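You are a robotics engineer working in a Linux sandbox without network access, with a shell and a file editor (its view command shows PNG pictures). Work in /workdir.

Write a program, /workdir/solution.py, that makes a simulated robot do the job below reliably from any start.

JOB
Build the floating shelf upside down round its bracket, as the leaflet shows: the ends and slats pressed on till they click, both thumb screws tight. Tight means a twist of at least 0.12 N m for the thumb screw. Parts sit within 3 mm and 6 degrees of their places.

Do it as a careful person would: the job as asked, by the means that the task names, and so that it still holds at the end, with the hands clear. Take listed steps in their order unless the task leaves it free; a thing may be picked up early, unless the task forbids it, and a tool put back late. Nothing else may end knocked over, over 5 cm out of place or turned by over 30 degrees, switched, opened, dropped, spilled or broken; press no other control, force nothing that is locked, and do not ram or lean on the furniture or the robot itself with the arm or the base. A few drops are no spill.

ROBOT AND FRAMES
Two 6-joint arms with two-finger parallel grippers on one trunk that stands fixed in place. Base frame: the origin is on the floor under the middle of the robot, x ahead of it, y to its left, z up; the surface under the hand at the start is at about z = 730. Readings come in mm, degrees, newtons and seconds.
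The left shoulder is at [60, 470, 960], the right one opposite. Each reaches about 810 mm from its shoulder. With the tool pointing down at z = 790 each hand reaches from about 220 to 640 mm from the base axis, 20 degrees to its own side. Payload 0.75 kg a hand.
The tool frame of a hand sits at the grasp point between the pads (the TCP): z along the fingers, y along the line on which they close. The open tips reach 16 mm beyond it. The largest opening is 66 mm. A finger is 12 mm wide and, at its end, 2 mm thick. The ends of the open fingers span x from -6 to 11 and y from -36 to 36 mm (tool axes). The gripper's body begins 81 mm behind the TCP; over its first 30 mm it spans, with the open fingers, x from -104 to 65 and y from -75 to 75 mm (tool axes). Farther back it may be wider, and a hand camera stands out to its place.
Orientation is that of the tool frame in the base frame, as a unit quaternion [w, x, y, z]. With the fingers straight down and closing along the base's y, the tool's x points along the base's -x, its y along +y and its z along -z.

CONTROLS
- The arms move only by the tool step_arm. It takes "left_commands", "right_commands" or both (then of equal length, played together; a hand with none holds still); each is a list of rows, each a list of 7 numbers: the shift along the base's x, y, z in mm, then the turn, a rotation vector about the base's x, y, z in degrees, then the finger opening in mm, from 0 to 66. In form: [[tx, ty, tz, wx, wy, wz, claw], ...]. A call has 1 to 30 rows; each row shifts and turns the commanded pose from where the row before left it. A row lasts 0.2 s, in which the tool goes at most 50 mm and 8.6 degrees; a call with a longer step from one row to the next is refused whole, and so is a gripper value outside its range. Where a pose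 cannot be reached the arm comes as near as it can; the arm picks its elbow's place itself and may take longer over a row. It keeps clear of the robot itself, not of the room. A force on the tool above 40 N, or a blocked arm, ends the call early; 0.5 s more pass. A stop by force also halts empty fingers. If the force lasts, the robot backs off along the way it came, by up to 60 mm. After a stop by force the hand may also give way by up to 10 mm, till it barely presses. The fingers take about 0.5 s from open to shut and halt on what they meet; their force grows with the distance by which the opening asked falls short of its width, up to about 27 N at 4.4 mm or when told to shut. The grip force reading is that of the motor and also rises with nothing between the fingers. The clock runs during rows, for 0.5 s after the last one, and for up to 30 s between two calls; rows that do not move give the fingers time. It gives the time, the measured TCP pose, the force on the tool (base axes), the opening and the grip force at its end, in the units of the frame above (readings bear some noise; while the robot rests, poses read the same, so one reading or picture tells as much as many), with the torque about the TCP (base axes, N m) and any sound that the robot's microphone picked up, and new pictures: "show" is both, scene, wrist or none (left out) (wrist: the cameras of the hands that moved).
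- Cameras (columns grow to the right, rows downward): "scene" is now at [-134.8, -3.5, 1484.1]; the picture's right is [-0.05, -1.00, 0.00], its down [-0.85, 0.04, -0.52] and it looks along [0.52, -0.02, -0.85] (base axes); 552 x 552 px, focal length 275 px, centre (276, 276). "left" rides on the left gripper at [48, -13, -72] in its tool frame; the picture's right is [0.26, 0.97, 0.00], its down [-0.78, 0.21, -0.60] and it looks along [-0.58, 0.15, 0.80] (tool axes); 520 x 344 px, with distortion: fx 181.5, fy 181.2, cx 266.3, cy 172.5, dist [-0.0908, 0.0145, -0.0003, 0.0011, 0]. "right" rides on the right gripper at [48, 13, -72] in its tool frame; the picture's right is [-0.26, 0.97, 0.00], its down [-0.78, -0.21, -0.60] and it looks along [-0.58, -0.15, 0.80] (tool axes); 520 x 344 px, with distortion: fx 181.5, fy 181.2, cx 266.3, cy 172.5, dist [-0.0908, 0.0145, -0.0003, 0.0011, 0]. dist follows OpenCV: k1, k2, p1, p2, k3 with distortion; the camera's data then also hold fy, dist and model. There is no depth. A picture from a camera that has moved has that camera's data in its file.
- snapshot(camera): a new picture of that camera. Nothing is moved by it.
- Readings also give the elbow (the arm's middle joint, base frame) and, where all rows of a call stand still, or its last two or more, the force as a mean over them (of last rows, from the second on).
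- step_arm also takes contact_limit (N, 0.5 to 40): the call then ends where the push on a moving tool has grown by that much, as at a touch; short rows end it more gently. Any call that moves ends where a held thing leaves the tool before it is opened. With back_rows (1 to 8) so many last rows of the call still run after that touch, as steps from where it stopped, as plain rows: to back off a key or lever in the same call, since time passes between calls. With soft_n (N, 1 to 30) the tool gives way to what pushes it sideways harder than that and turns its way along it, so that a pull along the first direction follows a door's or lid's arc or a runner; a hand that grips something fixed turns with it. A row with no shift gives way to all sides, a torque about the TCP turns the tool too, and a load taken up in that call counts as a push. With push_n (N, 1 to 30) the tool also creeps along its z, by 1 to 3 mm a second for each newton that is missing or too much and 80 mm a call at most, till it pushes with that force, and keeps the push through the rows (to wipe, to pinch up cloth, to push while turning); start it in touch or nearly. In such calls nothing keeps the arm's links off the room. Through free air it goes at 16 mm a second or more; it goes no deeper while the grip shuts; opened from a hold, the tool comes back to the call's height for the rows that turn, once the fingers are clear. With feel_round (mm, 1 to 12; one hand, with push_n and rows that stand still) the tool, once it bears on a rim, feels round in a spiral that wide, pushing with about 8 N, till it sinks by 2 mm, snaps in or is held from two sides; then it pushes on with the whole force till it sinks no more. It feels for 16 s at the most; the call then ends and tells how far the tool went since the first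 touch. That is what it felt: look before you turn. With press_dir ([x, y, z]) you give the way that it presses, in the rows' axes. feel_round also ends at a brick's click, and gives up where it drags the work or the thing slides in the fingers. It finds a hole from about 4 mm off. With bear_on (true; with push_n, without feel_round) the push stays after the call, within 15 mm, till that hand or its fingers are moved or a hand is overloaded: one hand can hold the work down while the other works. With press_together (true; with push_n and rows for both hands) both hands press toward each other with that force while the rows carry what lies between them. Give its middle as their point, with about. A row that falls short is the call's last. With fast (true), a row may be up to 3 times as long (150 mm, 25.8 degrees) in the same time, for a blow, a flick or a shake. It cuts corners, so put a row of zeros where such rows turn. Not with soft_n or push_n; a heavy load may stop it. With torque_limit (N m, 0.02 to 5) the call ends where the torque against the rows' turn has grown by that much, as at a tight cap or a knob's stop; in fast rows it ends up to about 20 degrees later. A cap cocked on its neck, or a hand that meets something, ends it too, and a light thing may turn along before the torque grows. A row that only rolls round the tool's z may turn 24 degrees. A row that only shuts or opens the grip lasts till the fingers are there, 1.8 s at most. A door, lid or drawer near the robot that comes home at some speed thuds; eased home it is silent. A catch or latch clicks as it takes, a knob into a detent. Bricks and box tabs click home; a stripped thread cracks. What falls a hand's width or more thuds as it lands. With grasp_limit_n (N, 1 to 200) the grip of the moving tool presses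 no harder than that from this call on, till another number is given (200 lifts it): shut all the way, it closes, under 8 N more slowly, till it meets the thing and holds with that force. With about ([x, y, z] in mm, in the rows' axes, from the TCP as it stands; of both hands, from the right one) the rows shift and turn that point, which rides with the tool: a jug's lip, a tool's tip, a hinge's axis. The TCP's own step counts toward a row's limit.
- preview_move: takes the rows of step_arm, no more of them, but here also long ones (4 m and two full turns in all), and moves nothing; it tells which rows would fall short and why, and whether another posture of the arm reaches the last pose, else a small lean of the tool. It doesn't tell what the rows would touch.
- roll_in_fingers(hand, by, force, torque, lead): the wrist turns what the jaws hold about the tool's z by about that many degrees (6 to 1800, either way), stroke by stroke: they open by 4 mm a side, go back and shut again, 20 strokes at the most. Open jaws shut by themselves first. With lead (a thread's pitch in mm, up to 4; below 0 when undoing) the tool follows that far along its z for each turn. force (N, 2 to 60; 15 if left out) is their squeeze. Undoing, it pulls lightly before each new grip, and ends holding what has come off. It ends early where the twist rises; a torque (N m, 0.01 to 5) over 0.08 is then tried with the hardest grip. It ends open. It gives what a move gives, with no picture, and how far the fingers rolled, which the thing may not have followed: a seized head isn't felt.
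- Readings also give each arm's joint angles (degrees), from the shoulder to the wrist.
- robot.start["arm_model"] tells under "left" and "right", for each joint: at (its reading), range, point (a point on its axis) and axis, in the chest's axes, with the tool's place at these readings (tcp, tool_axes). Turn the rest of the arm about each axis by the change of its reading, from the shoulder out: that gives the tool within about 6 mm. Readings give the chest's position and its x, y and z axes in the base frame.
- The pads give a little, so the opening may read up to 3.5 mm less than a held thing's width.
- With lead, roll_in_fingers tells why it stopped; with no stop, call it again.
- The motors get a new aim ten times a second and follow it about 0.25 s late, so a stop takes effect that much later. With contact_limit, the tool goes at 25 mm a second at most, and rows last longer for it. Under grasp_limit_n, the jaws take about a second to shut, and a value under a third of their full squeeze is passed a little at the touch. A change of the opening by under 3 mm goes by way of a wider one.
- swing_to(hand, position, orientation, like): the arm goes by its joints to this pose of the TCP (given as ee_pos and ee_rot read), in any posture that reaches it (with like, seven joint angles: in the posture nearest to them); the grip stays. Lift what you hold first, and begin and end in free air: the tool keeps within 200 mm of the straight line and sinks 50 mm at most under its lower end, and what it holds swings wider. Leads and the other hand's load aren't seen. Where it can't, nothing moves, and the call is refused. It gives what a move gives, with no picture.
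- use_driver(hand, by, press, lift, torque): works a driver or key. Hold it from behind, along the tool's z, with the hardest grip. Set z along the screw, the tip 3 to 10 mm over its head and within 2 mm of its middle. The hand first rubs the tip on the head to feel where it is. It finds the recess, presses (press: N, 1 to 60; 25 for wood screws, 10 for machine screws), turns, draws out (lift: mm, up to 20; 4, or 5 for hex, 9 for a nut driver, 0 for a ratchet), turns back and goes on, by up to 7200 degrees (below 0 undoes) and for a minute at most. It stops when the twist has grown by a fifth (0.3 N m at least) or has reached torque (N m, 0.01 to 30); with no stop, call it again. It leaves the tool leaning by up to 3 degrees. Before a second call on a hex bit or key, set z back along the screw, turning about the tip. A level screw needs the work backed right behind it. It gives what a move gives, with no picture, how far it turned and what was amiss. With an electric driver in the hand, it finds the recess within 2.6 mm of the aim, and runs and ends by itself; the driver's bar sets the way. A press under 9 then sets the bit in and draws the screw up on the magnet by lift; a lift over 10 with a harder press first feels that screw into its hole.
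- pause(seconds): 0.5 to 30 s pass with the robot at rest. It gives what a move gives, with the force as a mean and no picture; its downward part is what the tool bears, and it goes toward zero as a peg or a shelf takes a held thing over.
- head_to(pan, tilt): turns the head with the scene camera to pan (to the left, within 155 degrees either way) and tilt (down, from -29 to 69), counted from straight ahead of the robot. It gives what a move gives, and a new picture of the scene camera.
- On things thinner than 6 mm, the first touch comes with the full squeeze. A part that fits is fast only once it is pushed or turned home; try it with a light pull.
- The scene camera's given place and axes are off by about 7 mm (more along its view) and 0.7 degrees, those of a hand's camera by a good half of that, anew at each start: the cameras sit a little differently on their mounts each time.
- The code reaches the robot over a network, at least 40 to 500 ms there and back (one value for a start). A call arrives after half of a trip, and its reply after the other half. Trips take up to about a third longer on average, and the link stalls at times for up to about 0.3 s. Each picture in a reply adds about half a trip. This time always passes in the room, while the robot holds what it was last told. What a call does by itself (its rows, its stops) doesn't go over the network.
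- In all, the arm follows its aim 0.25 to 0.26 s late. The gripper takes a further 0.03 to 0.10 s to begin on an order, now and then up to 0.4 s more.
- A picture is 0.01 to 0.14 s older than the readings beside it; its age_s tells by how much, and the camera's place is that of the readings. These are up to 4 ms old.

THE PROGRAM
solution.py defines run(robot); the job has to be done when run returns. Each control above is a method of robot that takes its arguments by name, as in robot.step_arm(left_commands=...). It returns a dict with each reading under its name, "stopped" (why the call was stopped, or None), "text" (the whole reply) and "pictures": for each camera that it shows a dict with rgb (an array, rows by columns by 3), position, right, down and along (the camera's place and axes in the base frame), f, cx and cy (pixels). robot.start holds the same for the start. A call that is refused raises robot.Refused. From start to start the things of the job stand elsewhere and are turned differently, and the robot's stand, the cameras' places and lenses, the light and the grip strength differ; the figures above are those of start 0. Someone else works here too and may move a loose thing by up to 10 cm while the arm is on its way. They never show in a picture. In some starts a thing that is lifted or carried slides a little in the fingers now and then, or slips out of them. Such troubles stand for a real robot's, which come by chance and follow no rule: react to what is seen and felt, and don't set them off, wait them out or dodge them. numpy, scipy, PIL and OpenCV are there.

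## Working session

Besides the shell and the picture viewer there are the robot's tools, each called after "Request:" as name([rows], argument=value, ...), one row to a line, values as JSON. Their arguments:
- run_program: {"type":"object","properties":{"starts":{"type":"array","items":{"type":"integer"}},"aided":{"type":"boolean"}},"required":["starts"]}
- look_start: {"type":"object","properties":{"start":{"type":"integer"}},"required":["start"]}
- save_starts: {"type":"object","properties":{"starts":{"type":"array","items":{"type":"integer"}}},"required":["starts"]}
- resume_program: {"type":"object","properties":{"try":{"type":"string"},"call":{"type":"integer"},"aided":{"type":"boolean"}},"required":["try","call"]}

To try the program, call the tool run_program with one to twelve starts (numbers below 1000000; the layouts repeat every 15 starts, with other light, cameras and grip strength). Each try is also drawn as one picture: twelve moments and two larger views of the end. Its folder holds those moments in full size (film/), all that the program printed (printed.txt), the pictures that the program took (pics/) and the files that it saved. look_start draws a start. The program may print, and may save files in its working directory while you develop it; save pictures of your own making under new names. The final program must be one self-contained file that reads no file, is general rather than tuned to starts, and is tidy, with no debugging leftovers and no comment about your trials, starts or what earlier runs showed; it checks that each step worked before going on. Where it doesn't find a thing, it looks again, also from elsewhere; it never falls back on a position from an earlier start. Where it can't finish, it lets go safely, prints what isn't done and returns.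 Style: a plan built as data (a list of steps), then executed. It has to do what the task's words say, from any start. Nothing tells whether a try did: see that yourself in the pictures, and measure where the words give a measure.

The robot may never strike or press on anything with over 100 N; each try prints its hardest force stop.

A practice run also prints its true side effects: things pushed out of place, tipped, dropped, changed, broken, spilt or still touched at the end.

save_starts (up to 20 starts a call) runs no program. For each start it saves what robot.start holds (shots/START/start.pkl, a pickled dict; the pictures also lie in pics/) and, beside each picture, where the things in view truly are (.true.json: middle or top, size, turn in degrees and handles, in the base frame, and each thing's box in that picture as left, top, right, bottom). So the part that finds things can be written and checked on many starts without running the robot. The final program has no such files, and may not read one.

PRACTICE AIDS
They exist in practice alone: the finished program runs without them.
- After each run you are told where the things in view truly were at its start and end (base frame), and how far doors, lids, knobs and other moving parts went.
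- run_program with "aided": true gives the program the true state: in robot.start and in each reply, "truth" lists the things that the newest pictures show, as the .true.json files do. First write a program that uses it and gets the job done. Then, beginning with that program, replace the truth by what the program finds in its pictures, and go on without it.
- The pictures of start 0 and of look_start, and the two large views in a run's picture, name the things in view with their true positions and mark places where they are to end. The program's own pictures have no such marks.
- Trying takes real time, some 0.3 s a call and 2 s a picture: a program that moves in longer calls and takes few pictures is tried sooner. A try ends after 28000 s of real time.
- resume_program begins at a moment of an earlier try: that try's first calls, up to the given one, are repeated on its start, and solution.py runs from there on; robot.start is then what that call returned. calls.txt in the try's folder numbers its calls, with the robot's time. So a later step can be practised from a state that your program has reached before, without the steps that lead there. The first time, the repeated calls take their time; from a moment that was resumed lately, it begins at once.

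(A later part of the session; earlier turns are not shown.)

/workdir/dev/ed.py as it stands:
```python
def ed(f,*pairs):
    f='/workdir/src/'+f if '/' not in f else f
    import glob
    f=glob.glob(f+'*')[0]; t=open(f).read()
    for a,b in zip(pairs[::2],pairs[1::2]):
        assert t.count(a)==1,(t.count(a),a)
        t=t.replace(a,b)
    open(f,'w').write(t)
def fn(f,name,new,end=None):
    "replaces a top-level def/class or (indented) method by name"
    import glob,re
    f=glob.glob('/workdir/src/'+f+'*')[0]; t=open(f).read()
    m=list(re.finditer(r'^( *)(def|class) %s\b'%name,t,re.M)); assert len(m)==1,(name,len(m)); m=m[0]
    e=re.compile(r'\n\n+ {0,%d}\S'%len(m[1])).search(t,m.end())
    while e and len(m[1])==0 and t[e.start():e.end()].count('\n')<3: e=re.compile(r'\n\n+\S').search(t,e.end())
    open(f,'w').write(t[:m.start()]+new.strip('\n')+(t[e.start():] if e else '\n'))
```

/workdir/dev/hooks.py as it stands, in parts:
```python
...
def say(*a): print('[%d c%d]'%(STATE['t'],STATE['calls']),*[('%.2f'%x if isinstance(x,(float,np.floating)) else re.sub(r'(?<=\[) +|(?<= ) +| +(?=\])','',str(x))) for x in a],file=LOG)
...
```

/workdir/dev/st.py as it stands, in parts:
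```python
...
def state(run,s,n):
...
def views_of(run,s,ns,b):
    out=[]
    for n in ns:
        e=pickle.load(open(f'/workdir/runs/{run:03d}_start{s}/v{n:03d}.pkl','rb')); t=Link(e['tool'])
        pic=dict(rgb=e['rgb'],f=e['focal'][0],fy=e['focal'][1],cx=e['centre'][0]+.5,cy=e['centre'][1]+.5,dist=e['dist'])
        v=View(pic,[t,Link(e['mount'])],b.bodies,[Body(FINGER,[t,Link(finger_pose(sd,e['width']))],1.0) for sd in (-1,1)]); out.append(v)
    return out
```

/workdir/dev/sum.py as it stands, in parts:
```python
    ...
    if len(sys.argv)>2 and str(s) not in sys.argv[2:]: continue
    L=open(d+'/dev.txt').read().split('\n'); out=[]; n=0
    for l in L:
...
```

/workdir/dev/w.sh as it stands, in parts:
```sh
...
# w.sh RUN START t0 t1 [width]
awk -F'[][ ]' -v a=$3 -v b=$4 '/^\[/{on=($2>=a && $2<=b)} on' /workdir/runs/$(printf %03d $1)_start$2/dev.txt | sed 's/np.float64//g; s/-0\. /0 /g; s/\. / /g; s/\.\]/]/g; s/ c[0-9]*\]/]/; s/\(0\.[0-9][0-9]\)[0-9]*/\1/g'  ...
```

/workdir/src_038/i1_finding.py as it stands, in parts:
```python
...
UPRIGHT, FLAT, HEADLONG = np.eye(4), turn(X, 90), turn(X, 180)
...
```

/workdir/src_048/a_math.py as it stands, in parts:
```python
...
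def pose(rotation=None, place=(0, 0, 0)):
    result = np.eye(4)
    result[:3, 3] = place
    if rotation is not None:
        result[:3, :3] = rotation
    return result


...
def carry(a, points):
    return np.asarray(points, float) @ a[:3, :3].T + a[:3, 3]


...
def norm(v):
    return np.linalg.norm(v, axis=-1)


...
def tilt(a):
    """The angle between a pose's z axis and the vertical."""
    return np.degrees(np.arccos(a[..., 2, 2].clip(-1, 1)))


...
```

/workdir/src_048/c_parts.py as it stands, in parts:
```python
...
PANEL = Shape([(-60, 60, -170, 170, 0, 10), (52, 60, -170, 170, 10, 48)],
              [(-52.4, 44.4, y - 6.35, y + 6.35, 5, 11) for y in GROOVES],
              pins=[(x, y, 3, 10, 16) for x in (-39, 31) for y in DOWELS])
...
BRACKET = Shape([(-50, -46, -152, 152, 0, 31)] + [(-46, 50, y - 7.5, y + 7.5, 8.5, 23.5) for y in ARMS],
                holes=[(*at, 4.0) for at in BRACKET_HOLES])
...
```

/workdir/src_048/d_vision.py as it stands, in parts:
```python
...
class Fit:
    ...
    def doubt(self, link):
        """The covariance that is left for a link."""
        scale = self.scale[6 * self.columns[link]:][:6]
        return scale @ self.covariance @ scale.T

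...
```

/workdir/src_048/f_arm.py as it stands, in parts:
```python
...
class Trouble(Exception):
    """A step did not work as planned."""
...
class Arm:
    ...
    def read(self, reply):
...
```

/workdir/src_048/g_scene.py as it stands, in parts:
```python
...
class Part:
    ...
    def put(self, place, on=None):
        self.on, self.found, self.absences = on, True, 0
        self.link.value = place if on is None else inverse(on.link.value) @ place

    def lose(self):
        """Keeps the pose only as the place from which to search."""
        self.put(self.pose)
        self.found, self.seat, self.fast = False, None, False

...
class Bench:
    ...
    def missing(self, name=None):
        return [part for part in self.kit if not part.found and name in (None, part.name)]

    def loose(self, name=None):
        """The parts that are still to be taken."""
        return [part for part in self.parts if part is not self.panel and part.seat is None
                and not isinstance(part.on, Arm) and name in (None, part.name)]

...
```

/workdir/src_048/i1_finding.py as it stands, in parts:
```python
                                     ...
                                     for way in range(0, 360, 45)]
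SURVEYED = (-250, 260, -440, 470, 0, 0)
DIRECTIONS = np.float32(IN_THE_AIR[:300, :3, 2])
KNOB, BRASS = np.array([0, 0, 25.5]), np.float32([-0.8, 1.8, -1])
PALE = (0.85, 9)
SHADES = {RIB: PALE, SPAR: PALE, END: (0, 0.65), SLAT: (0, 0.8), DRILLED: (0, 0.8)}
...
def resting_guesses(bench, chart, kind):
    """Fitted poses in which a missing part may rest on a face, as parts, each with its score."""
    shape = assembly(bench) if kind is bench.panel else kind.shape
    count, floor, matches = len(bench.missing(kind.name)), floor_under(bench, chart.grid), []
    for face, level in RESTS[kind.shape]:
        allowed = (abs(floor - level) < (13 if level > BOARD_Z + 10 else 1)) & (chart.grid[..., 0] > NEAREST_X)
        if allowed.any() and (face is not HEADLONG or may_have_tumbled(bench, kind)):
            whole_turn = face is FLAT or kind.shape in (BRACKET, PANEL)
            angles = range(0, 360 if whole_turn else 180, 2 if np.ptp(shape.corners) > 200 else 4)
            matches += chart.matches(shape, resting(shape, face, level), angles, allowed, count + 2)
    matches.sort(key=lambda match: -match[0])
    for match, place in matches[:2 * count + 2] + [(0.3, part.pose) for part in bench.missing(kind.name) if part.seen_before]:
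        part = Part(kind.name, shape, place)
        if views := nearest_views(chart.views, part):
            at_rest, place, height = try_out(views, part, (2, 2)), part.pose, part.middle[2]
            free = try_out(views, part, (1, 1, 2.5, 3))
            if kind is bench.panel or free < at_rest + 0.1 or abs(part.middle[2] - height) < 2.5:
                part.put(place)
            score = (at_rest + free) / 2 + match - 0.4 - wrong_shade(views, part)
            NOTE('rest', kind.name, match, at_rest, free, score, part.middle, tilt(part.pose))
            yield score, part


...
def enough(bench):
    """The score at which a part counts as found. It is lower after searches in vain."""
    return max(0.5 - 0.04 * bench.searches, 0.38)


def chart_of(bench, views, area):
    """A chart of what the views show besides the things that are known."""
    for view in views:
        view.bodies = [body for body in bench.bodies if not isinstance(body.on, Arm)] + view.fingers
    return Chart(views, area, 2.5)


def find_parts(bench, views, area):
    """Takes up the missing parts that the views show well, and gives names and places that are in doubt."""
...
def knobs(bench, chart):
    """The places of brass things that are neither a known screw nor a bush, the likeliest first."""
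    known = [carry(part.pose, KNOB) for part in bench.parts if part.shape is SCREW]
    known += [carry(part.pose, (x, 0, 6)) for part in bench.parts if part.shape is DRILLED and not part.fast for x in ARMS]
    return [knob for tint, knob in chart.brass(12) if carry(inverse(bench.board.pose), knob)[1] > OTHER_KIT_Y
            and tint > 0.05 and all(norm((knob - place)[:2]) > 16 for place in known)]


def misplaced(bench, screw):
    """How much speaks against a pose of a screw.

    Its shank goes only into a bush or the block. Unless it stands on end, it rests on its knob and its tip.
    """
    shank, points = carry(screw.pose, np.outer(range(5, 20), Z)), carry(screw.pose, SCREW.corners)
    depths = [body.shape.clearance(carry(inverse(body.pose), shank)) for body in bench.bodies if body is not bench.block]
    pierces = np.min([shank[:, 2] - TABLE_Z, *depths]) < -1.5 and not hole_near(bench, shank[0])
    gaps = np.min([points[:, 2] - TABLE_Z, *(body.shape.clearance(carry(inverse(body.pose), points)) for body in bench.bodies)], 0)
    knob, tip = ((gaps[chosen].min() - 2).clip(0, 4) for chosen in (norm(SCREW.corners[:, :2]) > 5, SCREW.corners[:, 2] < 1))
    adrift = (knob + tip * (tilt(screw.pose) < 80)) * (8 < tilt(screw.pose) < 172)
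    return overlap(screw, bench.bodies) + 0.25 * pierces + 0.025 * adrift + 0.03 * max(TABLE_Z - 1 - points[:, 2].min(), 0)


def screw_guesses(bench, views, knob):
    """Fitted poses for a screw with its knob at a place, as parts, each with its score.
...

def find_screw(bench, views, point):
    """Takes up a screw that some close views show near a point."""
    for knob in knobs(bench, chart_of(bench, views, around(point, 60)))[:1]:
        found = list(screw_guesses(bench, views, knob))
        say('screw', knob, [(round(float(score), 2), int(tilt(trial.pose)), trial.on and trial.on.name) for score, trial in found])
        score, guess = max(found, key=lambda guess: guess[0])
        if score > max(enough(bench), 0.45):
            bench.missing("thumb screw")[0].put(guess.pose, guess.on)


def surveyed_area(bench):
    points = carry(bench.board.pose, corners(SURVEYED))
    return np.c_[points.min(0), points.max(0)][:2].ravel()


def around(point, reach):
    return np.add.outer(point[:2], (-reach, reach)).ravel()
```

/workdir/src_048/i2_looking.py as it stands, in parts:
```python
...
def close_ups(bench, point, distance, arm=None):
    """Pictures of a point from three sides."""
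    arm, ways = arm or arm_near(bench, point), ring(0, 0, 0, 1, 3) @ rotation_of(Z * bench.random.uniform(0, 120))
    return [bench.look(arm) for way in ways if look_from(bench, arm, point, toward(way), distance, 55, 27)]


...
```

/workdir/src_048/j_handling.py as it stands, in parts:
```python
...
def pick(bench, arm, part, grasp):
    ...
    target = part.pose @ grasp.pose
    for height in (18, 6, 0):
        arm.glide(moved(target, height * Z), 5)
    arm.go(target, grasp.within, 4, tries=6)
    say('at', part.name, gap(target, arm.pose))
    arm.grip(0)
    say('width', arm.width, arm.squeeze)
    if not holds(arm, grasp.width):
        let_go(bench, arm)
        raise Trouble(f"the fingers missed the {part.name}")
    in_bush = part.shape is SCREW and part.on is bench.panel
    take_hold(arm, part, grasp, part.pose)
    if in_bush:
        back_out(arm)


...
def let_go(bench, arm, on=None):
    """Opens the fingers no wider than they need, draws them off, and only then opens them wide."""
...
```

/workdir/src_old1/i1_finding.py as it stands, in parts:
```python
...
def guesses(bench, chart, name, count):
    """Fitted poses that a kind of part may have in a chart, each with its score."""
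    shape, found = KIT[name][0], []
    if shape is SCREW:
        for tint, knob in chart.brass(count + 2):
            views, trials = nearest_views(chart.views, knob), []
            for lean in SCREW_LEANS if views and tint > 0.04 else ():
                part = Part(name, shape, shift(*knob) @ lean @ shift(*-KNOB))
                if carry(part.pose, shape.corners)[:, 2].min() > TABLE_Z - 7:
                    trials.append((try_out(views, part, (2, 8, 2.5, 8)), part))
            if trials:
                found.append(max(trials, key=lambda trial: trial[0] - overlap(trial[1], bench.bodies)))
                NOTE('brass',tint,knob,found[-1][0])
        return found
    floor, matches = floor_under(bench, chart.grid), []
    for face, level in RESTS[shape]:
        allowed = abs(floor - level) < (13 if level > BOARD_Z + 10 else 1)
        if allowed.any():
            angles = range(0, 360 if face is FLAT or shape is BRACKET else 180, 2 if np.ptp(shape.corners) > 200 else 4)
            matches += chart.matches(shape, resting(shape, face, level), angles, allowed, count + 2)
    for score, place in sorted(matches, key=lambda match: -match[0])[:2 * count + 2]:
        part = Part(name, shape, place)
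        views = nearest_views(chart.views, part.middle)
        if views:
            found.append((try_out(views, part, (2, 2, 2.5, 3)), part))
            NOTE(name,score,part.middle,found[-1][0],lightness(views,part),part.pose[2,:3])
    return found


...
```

```bash
cd /workdir; cat src/k_*
```

```text
# ---------------------------------------------------------------- seating parts on the panel

MOUTH, TIPS = -50.4, np.array([(50, y, 16) for y in ARMS])


class Seating:
    """Moves a held part near its seat on the panel, or on another base.

    Offsets are in the seat's axes, with x and y counted away from the arm's shoulder. Dips are the
    angles by which the far end and the far side of the part hang low.
    """

    def __init__(self, bench, arm, seat, base=None):
        self.bench, self.arm, self.part, self.seat, self.clicks = bench, arm, arm.held, seat, bench.clicks
        self.base = base or bench.panel
        way = outward(arm, self.place) @ self.place[:3, :3]
        self.signs, self.out = np.where(way < -1e-3, -1, 1), abs(way)
        self.signs[2] = 1
        self.side = np.cross(Z, self.out)

    @property
    def place(self):
        return self.base.pose @ self.seat

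    @property
    def offset(self):
        return gap(self.place, self.part.pose)[:3] * self.signs

    @property
    def clicked(self):
        return self.bench.clicks > self.clicks

    def tool(self, offset, dips=(0, 0)):
        angles = -self.signs[1] * dips[1], self.signs[0] * dips[0], 0
        return tool_for(self.arm, self.place @ twist(np.r_[self.signs * offset, angles]))

    def check(self, size=1.3):
        if self.base is self.bench.panel:
            return self.bench.check(self.arm, self.base, size)
        return self.bench.look(self.arm, {self.base: self.base.level_spread(2, 0.7)})

    def arrive(self, tool, doubt=1.3):
        travel(self.bench, self.arm, tool, 10)
        check_grip(self.part, self.check(doubt))

    def hover(self, offset, dips=(0, 0), above=32, doubt=1.3):
        """Comes down to an offset, with looks on the way. The doubt is that about the base's place."""
        slope = Z - 0.2 * self.out
        self.arrive(self.tool(offset + above * slope, dips), doubt)
        for height in (16, 7):
            self.arm.glide(self.tool(offset + height * slope, dips), 4)
            self.check(doubt)
        self.arm.glide(self.tool(offset, dips), 4)
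        say('hover', offset, self.offset)

    def bear(self, spots, force, dips=(0, 0)):
        """Passes over some spots while bearing down. Tells how far the part sank."""
        height = self.offset[2]
        self.arm.through([self.tool(np.r_[spot[:2], height], dips) for spot in spots],
                         push=load(self.arm, -force * Z, self.part.pose[:3, 3]))
        say(' bear', spots[-1][:2], force, (gap(self.place, self.part.pose) * np.r_[self.signs, 1, 1, 1]).round(1), tru(self.arm, self.part.name[:4]))
        return height - self.offset[2]

    def sweep(self, rim, dips, way, dither, back=2.2):
        """Creeps along a way with a low corner bearing on the rim, and levels the part as it sinks in."""
        along, share, sunk = -back, 1.0, self.bear([-back * way] * 3, 3, dips)
        for _ in range(20):
            inside = self.offset[2] < rim - 2.2
            share = max(0.0, share - 0.34 * inside)
            step = 0.8 * (sunk < 1 or share > 0)
            spots = [(along + step * k / 6) * way + np.sin(k * np.pi / 3) * dither for k in range(1, 7)]
            along, sunk = along + step, self.bear(spots, 3 + 1.5 * inside, np.multiply(dips, share))
            if self.clicked or along > 5 or (share == 0 and sunk < 1 and self.offset[2] < 2.5):
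                break

    def leave(self, force=1.0, dips=(0, 0)):
        """Eases the load and lets go. Gives how far the part's corners are then from their places."""
        if force:
            self.bear([self.offset] * 2, force, dips)
        let_go(self.bench, self.arm, self.base)
        self.part.fast = self.clicked
        return self.inspect()

    def inspect(self, spread=None):
        """Looks for the part in its seat, and gives how far its corners are from their places."""
        part = self.part
        left = part.link.value
        part.put(self.place, self.base)
        self.check()
        view = self.bench.look(self.arm, {part: spread or (0.8, 0.4, 2, 0.3, 100 / part.shape.high[0], 0.3)})
        if part.shape in SLATS and not part.fast:
            self.bench.refit(view, part, part.level_spread(4, 1.2, 2, 1.2))
        misses = carry(part.link.value, part.shape.corners) - carry(self.seat, part.shape.corners)
        say('FINAL', part.name, gap(self.seat, part.link.value), 'high', misses[:, 2].max(), agreement([view], part))
        if agreement([view], part)[0] < 0.48 and not part.fast:
            part.link.value = left
            part.lose()
            raise Trouble(f"the {part.name} is not seen in its place")
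        return misses


def lowest(part, dips):
    """How far a part's low corner hangs under the middle of its foot."""
    return np.radians(dips) @ part.shape.high[:2]


def seat_for(bench, part, seat):
    """The pose in a seat that is nearest to a part's own. A screw keeps its depth."""
    seat = min(alike(part.shape, bench.panel.pose @ seat), key=lambda each: norm(gap(each, part.pose)[3:]))
    return seat @ shift(z=gap(seat, part.pose)[2].clip(-22, -10) * (part.shape is SCREW))


def easiest(bench, tools):
    """The arm that takes one of some poses on the panel most easily, and that pose."""
    costs = np.array([strain(arm, bench.panel.pose @ tools) + 30 * (1 + tools[:, 2, 2]) for arm in bench.arms])
    side, index = np.unravel_index(costs.argmin(), costs.shape)
    return bench.arms[side], tools[index]


def come_over(bench, arm, tool):
    """Brings an empty hand above a pose on the panel, and looks at the panel from there."""
    park(bench, arm.other)
    travel(bench, arm, moved(bench.panel.pose @ tool, 40 * Z), 8)
    bench.check(arm, bench.panel)


def draw_off(bench, arm):
    arm.glide(moved(arm.pose, 45 * Z), 6)
    arm.grip(FULL_OPENING)
    bench.check(arm, bench.panel)


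def push_flush(bench, y):
    """Pushes one side of the bracket's plate flush with the panel's edge, with shut fingers from outside."""
    tools = np.array([turn(Y, -lean) @ turn(Z, way) @ DOWN for way in range(0, 360, 15) for lean in (28, 36)])
    tips = hand_points(0)[hand_points(0)[:, 2] > 16]
    for tool in tools:
        tool[:3, 3] = (PANEL.low[0], y, 26) - max(carry(tool, tips), key=lambda tip: tip[0])
    arm, tool = easiest(bench, tools)
    come_over(bench, arm, shift(-18) @ tool)
    arm.grip(0)
    arm.glide(bench.panel.pose @ shift(-14) @ tool, 5)
    bench.check(arm, bench.panel, 0.4)
    for x in (-8, 1.5, -18):
        arm.glide(bench.panel.pose @ shift(x) @ tool, 1.5, rest=1)
        say('flush', x, gap(bench.panel.pose @ tool, arm.pose), tru(arm, 'bracket', 'panel'))
    draw_off(bench, arm)


def press(bench, part, spot, rub):
    """Presses on a spot of a part with shut fingers, and tells whether a click was heard.

    With rub, the spot is first slid to its place and round it that far, for a hole to find its dowel.
    """
    panel, clicks = bench.panel, bench.clicks
    point = carry(inverse(panel.pose) @ seat_for(bench, part, part.seat), spot)
    tools = np.array([shift(*point) @ turn(Z, way) @ turn(Y, lean) @ DOWN @ FINGER_TIPS
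                      for way in range(0, 360, 15) for lean in (0, 10, -10, 20, -20)])
    (arm, tool), strokes = easiest(bench, tools), [(np.zeros((3, 3)), force) for force in (5, 9, 14, 20)]
    if rub:
        locate(bench, part, (6, 1.5, 3, 2))
    come_over(bench, arm, tool)
    if rub:
        bench.refit(bench.look(arm, {part: part.level_spread(3, 0.8, 2, 0.6)}), part, (8, 2, 2, 0.6, 0.6, 0.8))
        aside = (carry(part.pose, spot) - carry(panel.pose, point)) * (1, 1, 0)
        strokes[:0] = [(spots, 4) for spots in ([aside] * 3, np.linspace(aside, -0.2 * aside, 6),
                                                ring(0, 0, 0, rub / 2, 8), ring(0, 0, 0, rub, 10))]
        say('rub', spot, aside, gap(seat_for(bench, part, part.seat), part.pose), tru(arm, 'slat', 'panel'))
    tool = panel.pose @ tool
    arm.grip(0)
    arm.glide(moved(tool, strokes[0][0][0] + (8 if rub else 4) * Z), 4)
    for spots, force in strokes:
        if bench.clicks == clicks:
            arm.through([moved(tool, each + Z * (arm.pose - tool)[2, 3]) for each in spots],
                        push=load(arm, -force * Z, carry(panel.pose, point)))
            say('press', force, (arm.pose - tool)[:3, 3], tru(arm, 'slat', 'panel'))
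    arm.through([arm.pose] * 2)
    draw_off(bench, arm)
    return bench.clicks > clicks


def seat_rib(job):
    rim = 5 + lowest(job.part, (3, 3))
    job.hover((rim + 3) * Z - 2.8 * job.out, (3, 3))
    job.sweep(rim, (3, 3), job.out, 2.5 * job.side)
    job.bear([job.offset + 1.0 * X] * 3, 5)
    job.part.misfit = job.leave()[:, 2].max() > 3
    if job.part.misfit:
        raise Trouble("the rib rides on the rim of its groove")


def seat_spar(job):
    """Pecks till the spar's notches take the ribs, then slides it along them into theirs.

    It is never slid lengthwise while it bears on the ribs, for that would roll them over.
    """
    job.hover(np.array([0, -5, 35.0]))
    for tried, x in enumerate(np.resize([0, 0.7, -0.7, 0, 1.4, -1.4, 0.4, 2.1, -2.1], 27)):
        if tried:
            job.arm.glide(job.tool((x, -5, 42)), 4)
            if tried % 3 == 0:
                job.check()
            job.arm.glide(job.tool((x, -5, 35)), 3)
        stalls = 0
        while stalls < 2 and job.offset[2] > 25:
            stalls += job.bear([(x, -5)] * 2, 2.5 + stalls) < 1
        if job.offset[2] <= 25:
            break
    else:
        raise Trouble("the spar's notches did not take the ribs")
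    for _ in range(8):
        if job.offset[2] < 15.5 or job.bear([(0, -4.5)] * 2, 4, (0, 2)) < 1:
            break
    job.sweep(14, (0, 2), Y, 0.8 * Y, 3.5)
    job.bear([(0, job.offset[1])] * 3, 6)
    if job.offset[2] > 6:
        raise Trouble("the ribs' notches did not take the spar")
    job.leave()


def seat_end(job):
    rim = 6 + lowest(job.part, (1, 2))
    job.hover((rim + 3) * Z - 2.8 * job.out, (1, 2), 40)
    job.sweep(rim, (1, 2), job.out, 2.5 * job.side)
    job.bear([job.offset] * 3, 8)
    if not job.clicked and job.offset[2] > 4:
        raise Trouble("the end did not find its dowels")
    job.leave()


class Threading:
    """Moves the held bracket by the tips of its arms. The first is the one that the hand's camera sees."""

    def __init__(self, job):
        self.job, self.arm = job, job.arm
        self.tips = TIPS[np.argsort(TIPS[:, 1] * job.part.grasp.pose[1, 0])]

    @property
    def reach(self):
        """How far each tip is past the mouth of its window."""
        return carry(inverse(self.job.place) @ self.job.part.pose, self.tips)[:, 0] - 50 - MOUTH

    def tool(self, depth, y=0.0, z=0.0, lag=0.0, rise=0.0):
        """Has the first tip so deep in its window, and the second behind and above it.

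        Both tips point a little down, so an upper corner leads and is caught by a window that it passes.
        """
        swing = np.degrees([rise, 0, lag]) / (self.tips[1] - self.tips[0])[1] + np.interp(depth, (10, 20), (4, 2.5)) * Y
        first = self.tips[0] + (MOUTH + depth, y * np.sign(self.tips[0, 1]), z - 0.03 * max(depth, 0))
        return tool_for(self.arm, self.job.place @ pose(rotation_of(swing), first) @ shift(*-self.tips[0]))

    def rub(self, start, end, count):
        """Goes from one set of the tool's measures to another, wagging from side to side."""
        for depth, y, *rest in np.linspace(start, end, count):
            self.arm.through([self.tool(depth, y + side, *rest) for side in (0.7, -0.7, 0)], push=np.zeros(6))

    def goes_in(self, tip, least, tool):
        self.arm.glide(tool, 1.5, push=np.zeros(6))
        self.job.check(2.5)
        say('bracket', tip, self.reach, gap(self.job.place, self.job.part.pose), tru(self.arm, 'bracket', 'panel'))
        return self.reach[tip] > least

    def first_tip(self, y):
        """Rubs the first tip up the spar's face. Tells whether it has found its window."""
        for depth, z in ((-9, 4), (-4, -3)):
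            self.arm.glide(self.tool(depth, y - 2, z, 9, 2), 3)
            self.job.check()
        self.rub((1, y - 2, -3, 9, 2), (5, y + 1.2, 2, 9, 2), 9)
        return self.goes_in(0, 4, self.tool(8, y, 0, 9, 2))

    def second_tip(self, y, sweep):
        """Rubs the second tip up the spar's face, while the first stays in its window."""
        self.arm.glide(self.tool(9, y, 0, 10, -sweep), 2, push=np.zeros(6))
        self.rub((10, y, 0, 6, -sweep), (10, y, 0, 3, sweep - 1), 2 * sweep + 1)
        return self.goes_in(1, 5.5, self.tool(13, y, 0, 3))

    def slides_home(self):
        for x in [x for x in (-25, -17, -9, -3) if x > self.job.offset[0]] + [0] * 4:
            if x or abs(self.reach + MOUTH).max() > 0.9:
                self.arm.glide(self.tool(x - MOUTH), 2)
                self.job.check()
                say('slide', x, gap(self.job.place, self.job.part.pose), tru(self.arm, 'bracket', 'panel'))
            if self.reach.min() + MOUTH < x - 7:
                break
        return self.reach.min() + MOUTH > -3


def seat_bracket(job):
    """Feels for the spar's windows with one tip after the other, and slides the bracket in."""
    arm, bracket = job.arm, Threading(job)
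    job.arrive(bracket.tool(-14, 0, 25, 9, 2))
    try:
        if not any(bracket.first_tip(y) and (bracket.second_tip(y, 5) or bracket.second_tip(-y, 7)) and bracket.slides_home()
                   for y in (0, 1, -1, 0.5, 2, -2)):
            raise Trouble("the bracket's arms did not go through the windows")
    except Trouble:
        if holds(arm, job.part.grasp.width):
            arm.glide(bracket.tool(-12), 3)
        raise
    job.leave(0)


def lined_up(bench):
    """Looks the bracket over, and tells whether its holes will lie under the bushes."""
    bracket = bench.bracket
    locate(bench, bracket, (2.5, 0.7))
    return norm(carry(bracket.link.value, BRACKET_HOLES) - carry(bracket.seat, BRACKET_HOLES)).max() < 1.8


def slide_again(bench):
    """Takes the bracket where it lies in the spar's windows, and slides it to its seat."""
    bracket = bench.bracket
    leg = best_leg(Stop(bench, bracket, bracket.pose), Stop(bench, bracket, bench.panel.pose @ bracket.seat))
    if leg.arm is None:
        raise Trouble("no hand reaches the bracket")
    pick(bench, leg.arm, bracket, leg.grasp)
    job = Seating(bench, leg.arm, bracket.seat)
    bracket.seat = bracket.refuge = None
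    job.check()
    Threading(job).slides_home()
    job.leave(0)
    bracket.seat = job.seat


def seat_slat(job):
    """Lowers a slat and rubs it round on its dowels. It would hide the shelf, so the first look is from aside."""
    dips = (0, -3.5)
    job.arrive(job.tool((0, -45, 50), dips))
    job.hover(np.array([0, -0.5, 8.0]), dips, 40, 0.4)
    job.bear([(0, 0)] * 3, 2.5, dips)
    for radius in (1.2, 2.0, 2.8, 3.4, 1.0):
        if not job.clicked:
            job.bear((ring(0, 0, 0, radius, 8) - job.out) * (1, 0.65, 0), 3, dips)
    job.leave(2, dips)


def sink_screw(job, depth):
    """Feels for a hole with the screw's tip, in wider circles till it sinks, lowers it in and lets go."""
    arm, radii, radius = job.arm, iter((0.8, 1.5, 2.2, 2.9, 3.6, 4.3, 5, 3.2, 1.5)), 0
    job.hover(3 * Z, above=40)
    for _ in range(16):
        if job.bear(ring(0, 0, 0, radius, 6 + int(radius)), 1.5) < 0.8:
            radius = next(radii, None)
        if job.offset[2] < -4.5 or radius is None:
            break
    if job.offset[2] <= -2:
        arm.glide(job.tool(-8 * Z), 1.5)
        job.bench.look(arm)
    if job.offset[2] > -4.5:
        raise Trouble("the thumb screw did not find its hole")
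    for z in (-13, -depth):
        arm.glide(job.tool(z * Z), 1.5)
    job.bear([(0, 0)] * 2, 1)
    let_go(job.bench, arm, job.base)
    job.seat = job.seat @ shift(z=-depth)
    job.inspect((0.3, 0.3, 3.5, 1, 1, 0))


def seat_screw(job):
    sink_screw(job, THREAD_START + 2)


def stand_screw(bench, arm, hole, place):
    """Stands the held screw in a bush or in the block, turned as in a pose."""
    seat = hole.place @ turn(Z, heading(inverse(standing_in(hole)) @ place))
    sink_screw(Seating(bench, arm, seat, hole.base), min(hole.depth + 2, BLOCK_DEPTH - 1))


# ---------------------------------------------------------------- tightening

STROKE, KNOB_OPENING = 160.0, 42.0
TIGHT, WRUNG = 0.13, (0.21, 0.19, 0.16)


class Winder:
    """Turns a thumb screw that stands in its bush, stroke by stroke, with the fingers straight down."""

    def __init__(self, bench, screw):
        self.bench, self.screw = bench, screw
        tools = np.array(alike(SCREW, screw.pose @ shift(z=37.5) @ DOWN))
        self.arm = min(bench.arms, key=lambda arm: strain(arm, tools).min())

    @property
    def depth(self):
        return (self.screw.seat - self.screw.link.value)[2, 3]

    def tool(self, roll, aside=0.0):
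        joints = self.arm.joints_for(self.screw.pose @ shift(z=37.5) @ DOWN)
        if np.isnan(joints).any():
            raise Trouble("no hand reaches the thumb screw")
        return self.arm.true_pose(np.r_[joints[:5], roll]) @ shift(-aside)

    def approach(self):
        arm = self.arm
        park(self.bench, arm.other)
        travel(self.bench, arm, moved(self.tool(-STROKE), 35 * Z), 8)
        self.measure(2.5)
        arm.opening = KNOB_OPENING
        arm.glide(moved(self.tool(-STROKE), 8 * Z), 4)

    def measure(self, spread):
        self.bench.check(self.arm, self.bench.panel)
        view = self.bench.look(self.arm, {self.screw: (0, 0, spread, 0, 0, 0)})
        say('depth', self.depth, agreement([view], self.screw), tru(self.arm, 'screw', 'panel'))

    def grip(self, aside=0.0, within=1.5):
        """Shuts the fingers on the knob, which may lie aside of the axis, where it fills more of the pads."""
        arm = self.arm
        self.measure(1)
        tool = self.tool(arm.joints[5], aside)
        if arm.miss(tool, 0) > within + 0.5:
            arm.go(tool, within, 3, lever=0, tries=6)
            arm.relax()
        say('grip', gap(tool, arm.pose))
        arm.grip(0)
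        if not holds(arm, 22.4):
            raise Trouble("the fingers missed the thumb screw")

    def stroke(self):
        """Turns the screw on, and tells whether the twist has risen to that of a tight screw."""
        arm = self.arm
        self.grip()
        try:
            arm.roll_to(STROKE, 20 if self.depth < THREAD_END - 2 else 8, torque_limit=TIGHT)
            resists = False
        except Trouble:
            resists = "torque" in str(arm.reply["stopped"])
        say('stroke', resists, arm.joints[5], arm.torque, arm.width)
        arm.grip(KNOB_OPENING)
        arm.roll_to(-STROKE)
        return resists

    def restart(self):
        """Lifts a screw that has dropped past the start of its thread, and lowers it upright."""
        self.grip()
        for depth in (THREAD_START - 5, THREAD_START + 2):
            self.screw.link.value = self.screw.seat @ shift(z=-depth)
            self.arm.glide(self.tool(self.arm.joints[5]), 1.5, rest=1)
        self.arm.grip(KNOB_OPENING)
        self.arm.relax()
        self.measure(3)

    def unwind(self, strokes):
        for _ in range(strokes):
            self.arm.roll_to(STROKE)
            self.grip()
            self.arm.roll_to(-STROKE)
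            self.arm.grip(KNOB_OPENING)

    def wring(self):
        """A stop by torque winds back, so the last turn runs on till the pads slip. Gives its twist."""
        arm = self.arm
        self.grip(3.5, 1.0)
        arm.roll_to(arm.aim[5] + 20, 2)
        reached = abs(arm.torque[2]) * holds(arm, 22.4)
        say('finish', reached, arm.torque, arm.width)
        arm.grip(KNOB_OPENING)
        arm.roll_to(-STROKE)
        return reached

    def wind(self):
        """Turns the screw till it is tight, idles at its full depth or lifts the slat. Tells whether it is tight."""
        idle, clicks = 0, self.bench.clicks
        if self.depth > THREAD_END - 2 and not self.screw.turned:
            self.restart()
        for _ in range(20):
            self.screw.turned = True
            if self.stroke() and self.bench.clicks >= clicks:
                self.measure(1)
                if self.depth > THREAD_END - 2 and any(self.wring() > least for least in WRUNG):
                    return True
            idle = idle + 1 if self.depth > THREAD_END - 1 else 0
            if idle > 5 or self.bench.clicks < clicks:
                break
        return False


def tighten(bench, step):
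    """Turns a thumb screw till it is tight. One that misses its hole lifts the slat off, and is turned back.

    A screw that has failed twice for another reason is sought anew, for it may not stand in its bush.
    """
    screw, clicks = bench.part_in(step.seat), bench.clicks
    winder = Winder(bench, screw)
    try:
        winder.approach()
        screw.fast = winder.wind() and bench.clicks >= clicks
        if bench.clicks < clicks:
            bench.drilled.fast = bench.bracket.fast = False
            winder.unwind(3)
            bench.drilled.fast = bench.clicks >= clicks
        winder.arm.glide(moved(winder.arm.pose, 45 * Z), 6)
        winder.arm.grip(FULL_OPENING)
    finally:
        if not screw.fast and bench.bracket.fast and bench.tries[step.what]:
            screw.lose()
    if not screw.fast:
        screw.turned = False
        raise Trouble("the thumb screw did not get tight")
```

```bash
cd /workdir; for d in runs/*; do s=${d##*start}; r=${d#runs/}; r=${r%%_*}; if [ $((10#$r)) -ge 40 ]; then find $d -maxdepth 1 -regextype egrep -regex '.*/v(0[5-9][0-9]|[1-9][0-9]{2,})\.(pkl|jpg)' -delete; find $d -maxdepth 1 -name 'v[0-9]*.jpg' -delete; else find $d -maxdepth 1 -regextype egrep -regex '.*/v[0-9]+\.(pkl|jpg)' -delete; fi; done; du -sh runs; du -sh runs/* | sort -h | tail -4; grep -H '] screw \[' runs/04[0-2]*/dev.txt | awk -F'[][ ]+' '$2<300' | sed 's/runs\///; s/\/dev.txt//; s/np.float64//g' | cut -c1-130
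```

```text
827M	runs
28M	runs/041_start43
28M	runs/041_start44
28M	runs/042_start37
28M	runs/042_start46
040_start18:[117 c71] screw [442.92 158.62 766.] [((0.64), 2), ((0.64), 2), ((0.63), 5), ((0.62), 7), ((0.62), 5), ((0.61), 8)]
040_start18:[137 c78] screw [647.92 213.62 748.] [((0.73), 39), ((0.73), 39), ((0.71), 39), ((0.71), 39), ((0.66), 34), ((0.61), 4
040_start19:[98 c64] screw [514.51 229.55 766.] [((0.73), 5), ((0.7), 7), ((0.7), 8), ((0.68), 8), ((0.68), 7), ((0.67), 7)]
040_start19:[113 c70] screw [654.51 244.55 754.] [((0.66), 4), ((0.65), 4), ((0.65), 4), ((0.64), 3), ((0.63), 5), ((0.63), 5)]
040_start20:[99 c64] screw [694.78 189.13 754.] [((0.73), 2), ((0.73), 2), ((0.73), 2), ((0.72), 2), ((0.71), 2), ((0.71), 2)]
040_start20:[118 c72] screw [674.78 -503.37 736.] [((0.44), 167), ((0.36), 131), ((0.32), 95), ((0.29), 96), ((0.15), 91), ((0.14)
040_start20:[139 c80] screw [509.78 396.63 748.] [((0.66), 35), ((0.64), 35), ((0.64), 36), ((0.6), 39), ((0.53), 141), ((0.5), 29
040_start22:[146 c80] screw [682.02 237.92 748.] [((0.65), 39), ((0.64), 39), ((0.6), 5), ((0.59), 11), ((0.58), 35), ((0.58), 13)
040_start22:[192 c99] screw [709.52 -219.58 760.] [((0.32), 51), ((0.3), 95), ((0.3), 164), ((0.3), 106), ((0.3), 4), ((0.29), 106
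040_start22:[253 c137] screw [677.02 297.92 766.] [((0.64), 1), ((0.64), 2), ((0.64), 2), ((0.62), 4), ((0.62), 8), ((0.62), 5)]
040_start23:[109 c65] screw [443.49 -87.4 766.] [((0.73), 5), ((0.72), 4), ((0.71), 8), ((0.7), 7), ((0.7), 7), ((0.7), 9)]
040_start23:[128 c73] screw [613.49 142.6 796.] [((0.25), 91), ((0.24), 79), ((0.22), 18), ((0.21), 25), ((0.21), 17), ((0.2), 171
040_start23:[144 c79] screw [640.99 160.1 772.] [((0.68), 0), ((0.66), 1), ((0.66), 15), ((0.65), 14), ((0.64), 12), ((0.63), 3)]
040_start29:[106 c64] screw [390.37 109.48 766.] [((0.75), 7), ((0.75), 7), ((0.75), 6), ((0.74), 6), ((0.74), 3), ((0.73), 10)]
040_start29:[124 c71] screw [545.37 204.48 766.] [((0.73), 15), ((0.72), 17), ((0.71), 16), ((0.7), 15), ((0.69), 18), ((0.69), 16
040_start29:[286 c160] screw [542.56 298.19 802.] [((0.25), 93), ((0.25), 13), ((0.24), 15), ((0.24), 6), ((0.22), 7), ((0.22), 86
041_start32:[149 c70] screw [613.04 302.85 772.] [((0.67), 5), ((0.65), 4), ((0.64), 6), ((0.64), 7), ((0.64), 6), ((0.63), 6)]
041_start32:[170 c76] screw [475.54 112.85 766.] [((0.76), 2), ((0.76), 1), ((0.76), 1), ((0.76), 3), ((0.75), 2), ((0.75), 5)]
041_start35:[125 c70] screw [653.14 185.95 760.] [((0.54), 5), ((0.53), 5), ((0.53), 5), ((0.52), 10), ((0.51), 9), ((0.5), 9)]
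041_start35:[144 c77] screw [470.64 390.95 748.] [((0.61), 47), ((0.6), 49), ((0.57), 37), ((0.5), 131), ((0.46), 19), ((0.45), 14
041_start36:[145 c71] screw [487.37 303.79 766.] [((0.7), 3), ((0.68), 3), ((0.68), 3), ((0.67), 3), ((0.66), 7), ((0.64), 9)]
041_start36:[165 c77] screw [554.87 251.29 766.] [((0.65), 3), ((0.64), 3), ((0.64), 3), ((0.63), 3), ((0.63), 7), ((0.6), 8)]
041_start37:[117 c64] screw [650.16 296.87 766.] [((0.59), 7), ((0.59), 9), ((0.59), 7), ((0.57), 8), ((0.54), 10), ((0.53), 13)]
041_start37:[138 c71] screw [602.66 -548.13 802.] [((0.25), 17), ((0.25), 29), ((0.25), 39), ((0.24), 17), ((0.24), 41), ((0.24), 
041_start37:[159 c78] screw [602.66 -560.63 802.] [((0.25), 11), ((0.25), 14), ((0.25), 110), ((0.22), 23), ((0.22), 14), ((0.21),
041_start37:[174 c84] screw [687.66 -215.63 760.] [((0.32), 56), ((0.3), 106), ((0.29), 54), ((0.28), 47), ((0.28), 105), ((0.28),
041_start37:[198 c92] screw [652.66 246.87 754.] [((0.62), 24), ((0.61), 39), ((0.58), 24), ((0.54), 1), ((0.53), 5), ((0.52), 15)
041_start38:[165 c71] screw [462.28 -84.82 766.] [((0.71), 7), ((0.69), 6), ((0.69), 7), ((0.69), 7), ((0.68), 5), ((0.68), 5)]
041_start38:[194 c79] screw [654.78 167.68 766.] [((0.71), 4), ((0.7), 3), ((0.69), 6), ((0.69), 5), ((0.69), 6), ((0.68), 2)]
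041_start39:[106 c64] screw [600.55 125.44 754.] [((0.64), 2), ((0.63), 2), ((0.62), 1), ((0.62), 2), ((0.61), 2), ((0.59), 2)]
041_start39:[148 c80] screw [605.55 180.44 760.] [((0.67), 9), ((0.66), 3), ((0.66), 2), ((0.66), 7), ((0.66), 8), ((0.65), 1)]
041_start40:[114 c64] screw [314.19 148.03 766.] [((0.73), 2), ((0.73), 2), ((0.72), 4), ((0.72), 4), ((0.7), 3), ((0.69), 4)]
041_start40:[134 c72] screw [606.69 -439.47 802.] [((0.22), 113), ((0.2), 91), ((0.2), 26), ((0.2), 101), ((0.19), 124), ((0.19), 
041_start40:[156 c80] screw [674.19 375.53 742.] [((0.62), 177), ((0.43), 122), ((0.43), 122), ((0.42), 102), ((0.41), 122), ((0.4
041_start41:[119 c64] screw [567.05 201.52 772.] [((0.62), 4), ((0.62), 4), ((0.61), 4), ((0.6), 3), ((0.6), 3), ((0.59), 10)]
041_start41:[142 c72] screw [552.05 -548.48 802.] [((0.19), 107), ((0.19), 14), ((0.18), 171), ((0.18), 117), ((0.18), 45), ((0.18
041_start41:[195 c93] screw [644.55 259.02 736.] [((0.61), 176), ((0.39), 94), ((0.31), 98), ((0.29), 90), ((0.29), 116), ((0.29),
041_start42:[135 c71] screw [488.74 334.44 766.] [((0.57), 2), ((0.55), 10), ((0.55), 7), ((0.54), 7), ((0.52), 9), ((0.51), 11)]
041_start42:[154 c77] screw [566.24 326.94 766.] [((0.64), 4), ((0.64), 4), ((0.64), 3), ((0.62), 2), ((0.62), 7), ((0.59), 1)]
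041_start43:[106 c64] screw [594.05 152.08 766.] [((0.63), 8), ((0.62), 2), ((0.61), 8), ((0.61), 2), ((0.59), 7), ((0.58), 8)]
041_start43:[123 c70] screw [626.55 302.08 766.] [((0.6), 3), ((0.6), 3), ((0.57), 4), ((0.55), 10), ((0.54), 8), ((0.54), 12)]
041_start44:[110 c64] screw [405.29 107.55 766.] [((0.72), 7), ((0.71), 7), ((0.7), 7), ((0.7), 6), ((0.66), 9), ((0.66), 7)]
041_start44:[129 c71] screw [562.79 197.55 772.] [((0.66), 16), ((0.66), 15), ((0.66), 15), ((0.65), 11), ((0.58), 9), ((0.57), 16
041_start46:[156 c71] screw [505.42 436.76 766.] [((0.72), 3), ((0.71), 4), ((0.7), 4), ((0.7), 4), ((0.69), 5), ((0.69), 3)]
041_start46:[178 c78] screw [407.92 229.26 766.] [((0.73), 5), ((0.73), 3), ((0.72), 1), ((0.72), 3), ((0.71), 7), ((0.71), 5)]
042_start37:[118 c64] screw [653.21 243.1 748.] [((0.63), 42, None), ((0.63), 39, None), ((0.64), 39, None), ((0.57), 13, None)]
042_start37:[139 c71] screw [603.21 -546.9 802.] [((0.22), 136, None), ((0.24), 37, None), ((0.22), 116, None), ((0.23), 13, None)
042_start37:[160 c78] screw [658.21 -554.4 802.] [((0.33), 19, None), ((0.32), 25, None), ((0.29), 76, None), ((0.28), 76, None)]
042_start37:[176 c84] screw [688.21 -214.4 760.] [((0.33), 36, None), ((0.28), 28, None), ((0.32), 105, None), ((0.31), 33, None)]
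042_start37:[242 c122] screw [648.21 300.6 766.] [((0.64), 5, None), ((0.64), 5, None), ((0.64), 6, None), ((0.63), 8, None)]
042_start46:[157 c71] screw [507.24 435.29 766.] [((0.72), 3, None), ((0.72), 3, None), ((0.72), 4, None), ((0.72), 3, None)]
042_start46:[178 c78] screw [407.24 227.79 766.] [((0.73), 5, None), ((0.75), 5, None), ((0.72), 4, None), ((0.75), 5, None)]
```

```bash
cd /workdir; export OMP_NUM_THREADS=1 OPENBLAS_NUM_THREADS=1; cat > /tmp/e.py <<'E'
exec(open('/workdir/dev/ed.py').read())
ed('i1_','''SURVEYED = (-250, 260, -440, 470, 0, 0)
''','''SURVEYED = (-250, 260, -440, 470, 0, 0)
# From above, the panel looks much the same both ways round. Its open side faces the robot.
PANEL_HEADINGS = range(-60, 61, 2)
''','''            whole_turn = face is FLAT or kind.shape in (BRACKET, PANEL)
            angles = range(0, 360 if whole_turn else 180, 2 if np.ptp(shape.corners) > 200 else 4)
''','''            angles = range(0, 360 if face is FLAT or shape is BRACKET else 180, 2 if np.ptp(shape.corners) > 200 else 4)
            angles = PANEL_HEADINGS if kind is bench.panel else angles
''','''    Its shank goes only into a bush or the block. Unless it stands on end, it rests on its knob and its tip.
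''','''    Its shank goes only into a bush or the block. Unless it stands on end, it rests on its knob and its tip,
    and seldom has its shank in the air.
''','''    adrift = (knob + tip * (tilt(screw.pose) < 80)) * (8 < tilt(screw.pose) < 172)
''','''    lean = tilt(screw.pose)
    adrift = (knob + tip * (lean < 80) + 2.5 * (105 < lean < 165)) * (8 < lean < 172)
''')
t=open('/workdir/src/i1_finding.py').read(); a=t.index('def find_screw'); b=t.index('def surveyed_area'); open('/workdir/src/i1_finding.py','w').write(t[:a]+t[b:])
fn('i2_','search','''def find_screw(bench, views, knob):
    """Takes up a screw whose knob some close views show. While its lean is in doubt, more views are taken."""
    for distance in (140, 160, None):
        found = list(screw_guesses(bench, views, knob))
        score, guess = max(found, key=lambda guess: guess[0])
        rivals = [rival for rival, other in found if other.pose[:3, 2] @ guess.pose[:3, 2] < 0.94]
        say('screw', knob, [(round(float(score), 2), int(tilt(trial.pose)), trial.on and trial.on.name) for score, trial in found])
        if distance is None or not 0.38 < score < max([0.52, *rivals]) + 0.08:
            break
        knob = carry(guess.pose, KNOB)
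        views = views + close_ups(bench, knob, distance)
    if score > max(enough(bench), 0.45):
        bench.missing("thumb screw")[0].put(guess.pose, guess.on)


def search(bench, views, area):
    """Takes up the missing parts that some views show, after a closer look where they leave a doubt."""
    for name, point in find_parts(bench, views, area) if views else ():
        if bench.missing(name) and all(norm(part.middle - point) > 20 for part in bench.loose(name)):
            views = close_ups(bench, point, 180 if name == "thumb screw" else 230)
            if views and name == "thumb screw":
                for knob in knobs(bench, chart_of(bench, views, around(point, 60)))[:1]:
                    find_screw(bench, views, knob)
            elif views:
                find_parts(bench, views, around(point, 220))
''')
ed('j_','''        let_go(bench, arm)
        raise Trouble(f"the fingers missed the {part.name}")
''','''        let_go(bench, arm)
        if part in bench.loose():
            part.lose()
        raise Trouble(f"the fingers missed the {part.name}")
''')
E
python /tmp/e.py; cat > dev/sc7.py <<'E'
exec(open('/workdir/dev/st.py').read())
import re
def test(run,s,t):
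    L=open(f'runs/{run:03d}_start{s}/dev.txt').read().split('\n'); i=[k for k,l in enumerate(L) if l.startswith(f'[{t} ') and '] screw [' in l][0]
    knob=np.array(re.search(r'screw \[(.*?)\]',L[i])[1].split(),float); ns=[int(re.search(r'look (\d+)',l)[1]) for l in L[i-3:i]]
    b=state(run,s,ns[-1]); vs=views_of(run,s,ns,b); k=knobs(b,chart_of(b,vs,around(np.array(knob),30)))[0]
    for _ in range(2):
        f=sorted(screw_guesses(b,vs,k),key=lambda g:-g[0])
        print(run,s,k.round(),[(round(float(a),2),int(tilt(p.pose)),int(np.degrees(np.arctan2(p.pose[1,2],p.pose[0,2])))) for a,p in f]); k=carry(f[0][1].pose,KNOB)
for a in [(40,18,137),(40,20,139),(40,22,146),(41,35,144),(41,37,198),(42,37,118),(41,40,156),(41,41,195),(41,35,125)]: test(*a)
E
timeout 500 python dev/sc7.py
```

```text
40 18 [648. 214. 748.] [(0.72, 39, 175), (0.71, 39, 176), (0.71, 39, 176), (0.7, 39, 175), (0.7, 39, 176), (0.69, 42, 175), (0.13, 0, 0)]
40 18 [646. 213. 750.] [(0.72, 39, 176), (0.72, 39, 176), (0.71, 38, 176), (0.71, 39, 176), (0.7, 41, 175), (0.52, 55, 91), (0.44, 0, 0)]
40 20 [510. 397. 748.] [(0.6, 35, -91), (0.59, 35, -91), (0.58, 35, -91), (0.55, 38, -78), (0.46, 142, 91), (0.38, 168, 119), (-0.06, 0, 0)]
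40 20 [510. 396. 749.] [(0.61, 35, -91), (0.61, 36, -91), (0.61, 35, -91), (0.59, 35, -90), (0.58, 39, -79), (0.49, 32, -77), (-0.06, 0, 0)]
40 22 [682. 235. 748.] [(0.64, 39, -178), (0.63, 39, -177), (0.54, 53, 100), (0.53, 40, 97), (0.49, 3, 99), (0.46, 89, 4), (0.26, 0, 0)]
40 22 [678. 237. 750.] [(0.66, 39, -177), (0.63, 39, -178), (0.63, 39, -178), (0.56, 39, 97), (0.55, 54, 90), (0.55, 41, 114), (0.26, 0, 0)]
41 35 [471. 391. 748.] [(0.62, 47, -81), (0.58, 49, -82), (0.57, 49, -81), (0.54, 36, -88), (0.44, 132, 99), (0.37, 85, -89), (-0.01, 0, 0)]
41 35 [469. 391. 751.] [(0.62, 47, -81), (0.59, 49, -82), (0.57, 49, -81), (0.57, 36, -88), (0.55, 36, -88), (0.43, 131, 97), (-0.0, 0, 0)]
41 37 [650. 242. 754.] [(0.54, 28, 156), (0.5, 22, -169), (0.49, 36, 31), (0.49, 25, -158), (0.48, 19, -163), (0.45, 27, 173), (0.34, 0, 0)]
41 37 [649. 242. 752.] [(0.58, 38, -173), (0.55, 33, 51), (0.54, 40, 52), (0.51, 22, -169), (0.47, 95, 4), (0.45, 64, 0), (0.34, 0, 0)]
42 37 [651. 243. 754.] [(0.62, 39, 175), (0.62, 43, 167), (0.59, 48, 172), (0.53, 96, 1), (0.51, 54, 89), (0.48, 27, 175), (0.15, 0, 0)]
42 37 [650. 241. 749.] [(0.62, 43, 167), (0.62, 39, 173), (0.61, 45, 171), (0.59, 38, -177), (0.52, 50, 49), (0.52, 97, -1), (0.15, 0, 0)]
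41 40 [679. 376. 736.] [(0.69, 177, 87), (0.44, 60, -132), (0.37, 77, 135), (0.35, 89, 101), (0.3, 140, 141), (0.08, 61, 136), (-0.13, 0, 0)]
41 40 [681. 373. 735.] [(0.69, 177, 90), (0.34, 75, -174), (0.33, 93, 89), (0.28, 98, 141), (0.26, 95, -92), (0.07, 63, 136), (-0.14, 0, 0)]
41 41 [620. 229. 778.] [(0.23, 0, 0), (0.21, 175, 62), (0.08, 86, 80), (0.08, 94, -92), (0.02, 92, -133), (0.02, 113, 75), (0.0, 94, 137)]
41 41 [620. 228. 782.] [(0.22, 0, 0), (0.19, 2, -137), (0.18, 174, 59), (0.08, 95, -92), (0.08, 89, -128), (0.07, 85, 40), (-0.0, 92, 71)]
41 35 [653. 186. 760.] [(0.55, 0, 0), (0.54, 5, 177), (0.54, 5, 176), (0.53, 5, -170), (0.52, 1, -177), (0.45, 10, -123), (0.42, 9, -126)]
41 35 [656. 184. 757.] [(0.55, 5, -179), (0.55, 0, 0), (0.54, 5, -179), (0.54, 4, -166), (0.53, 4, -175), (0.43, 10, -124), (0.42, 9, -124)]
```

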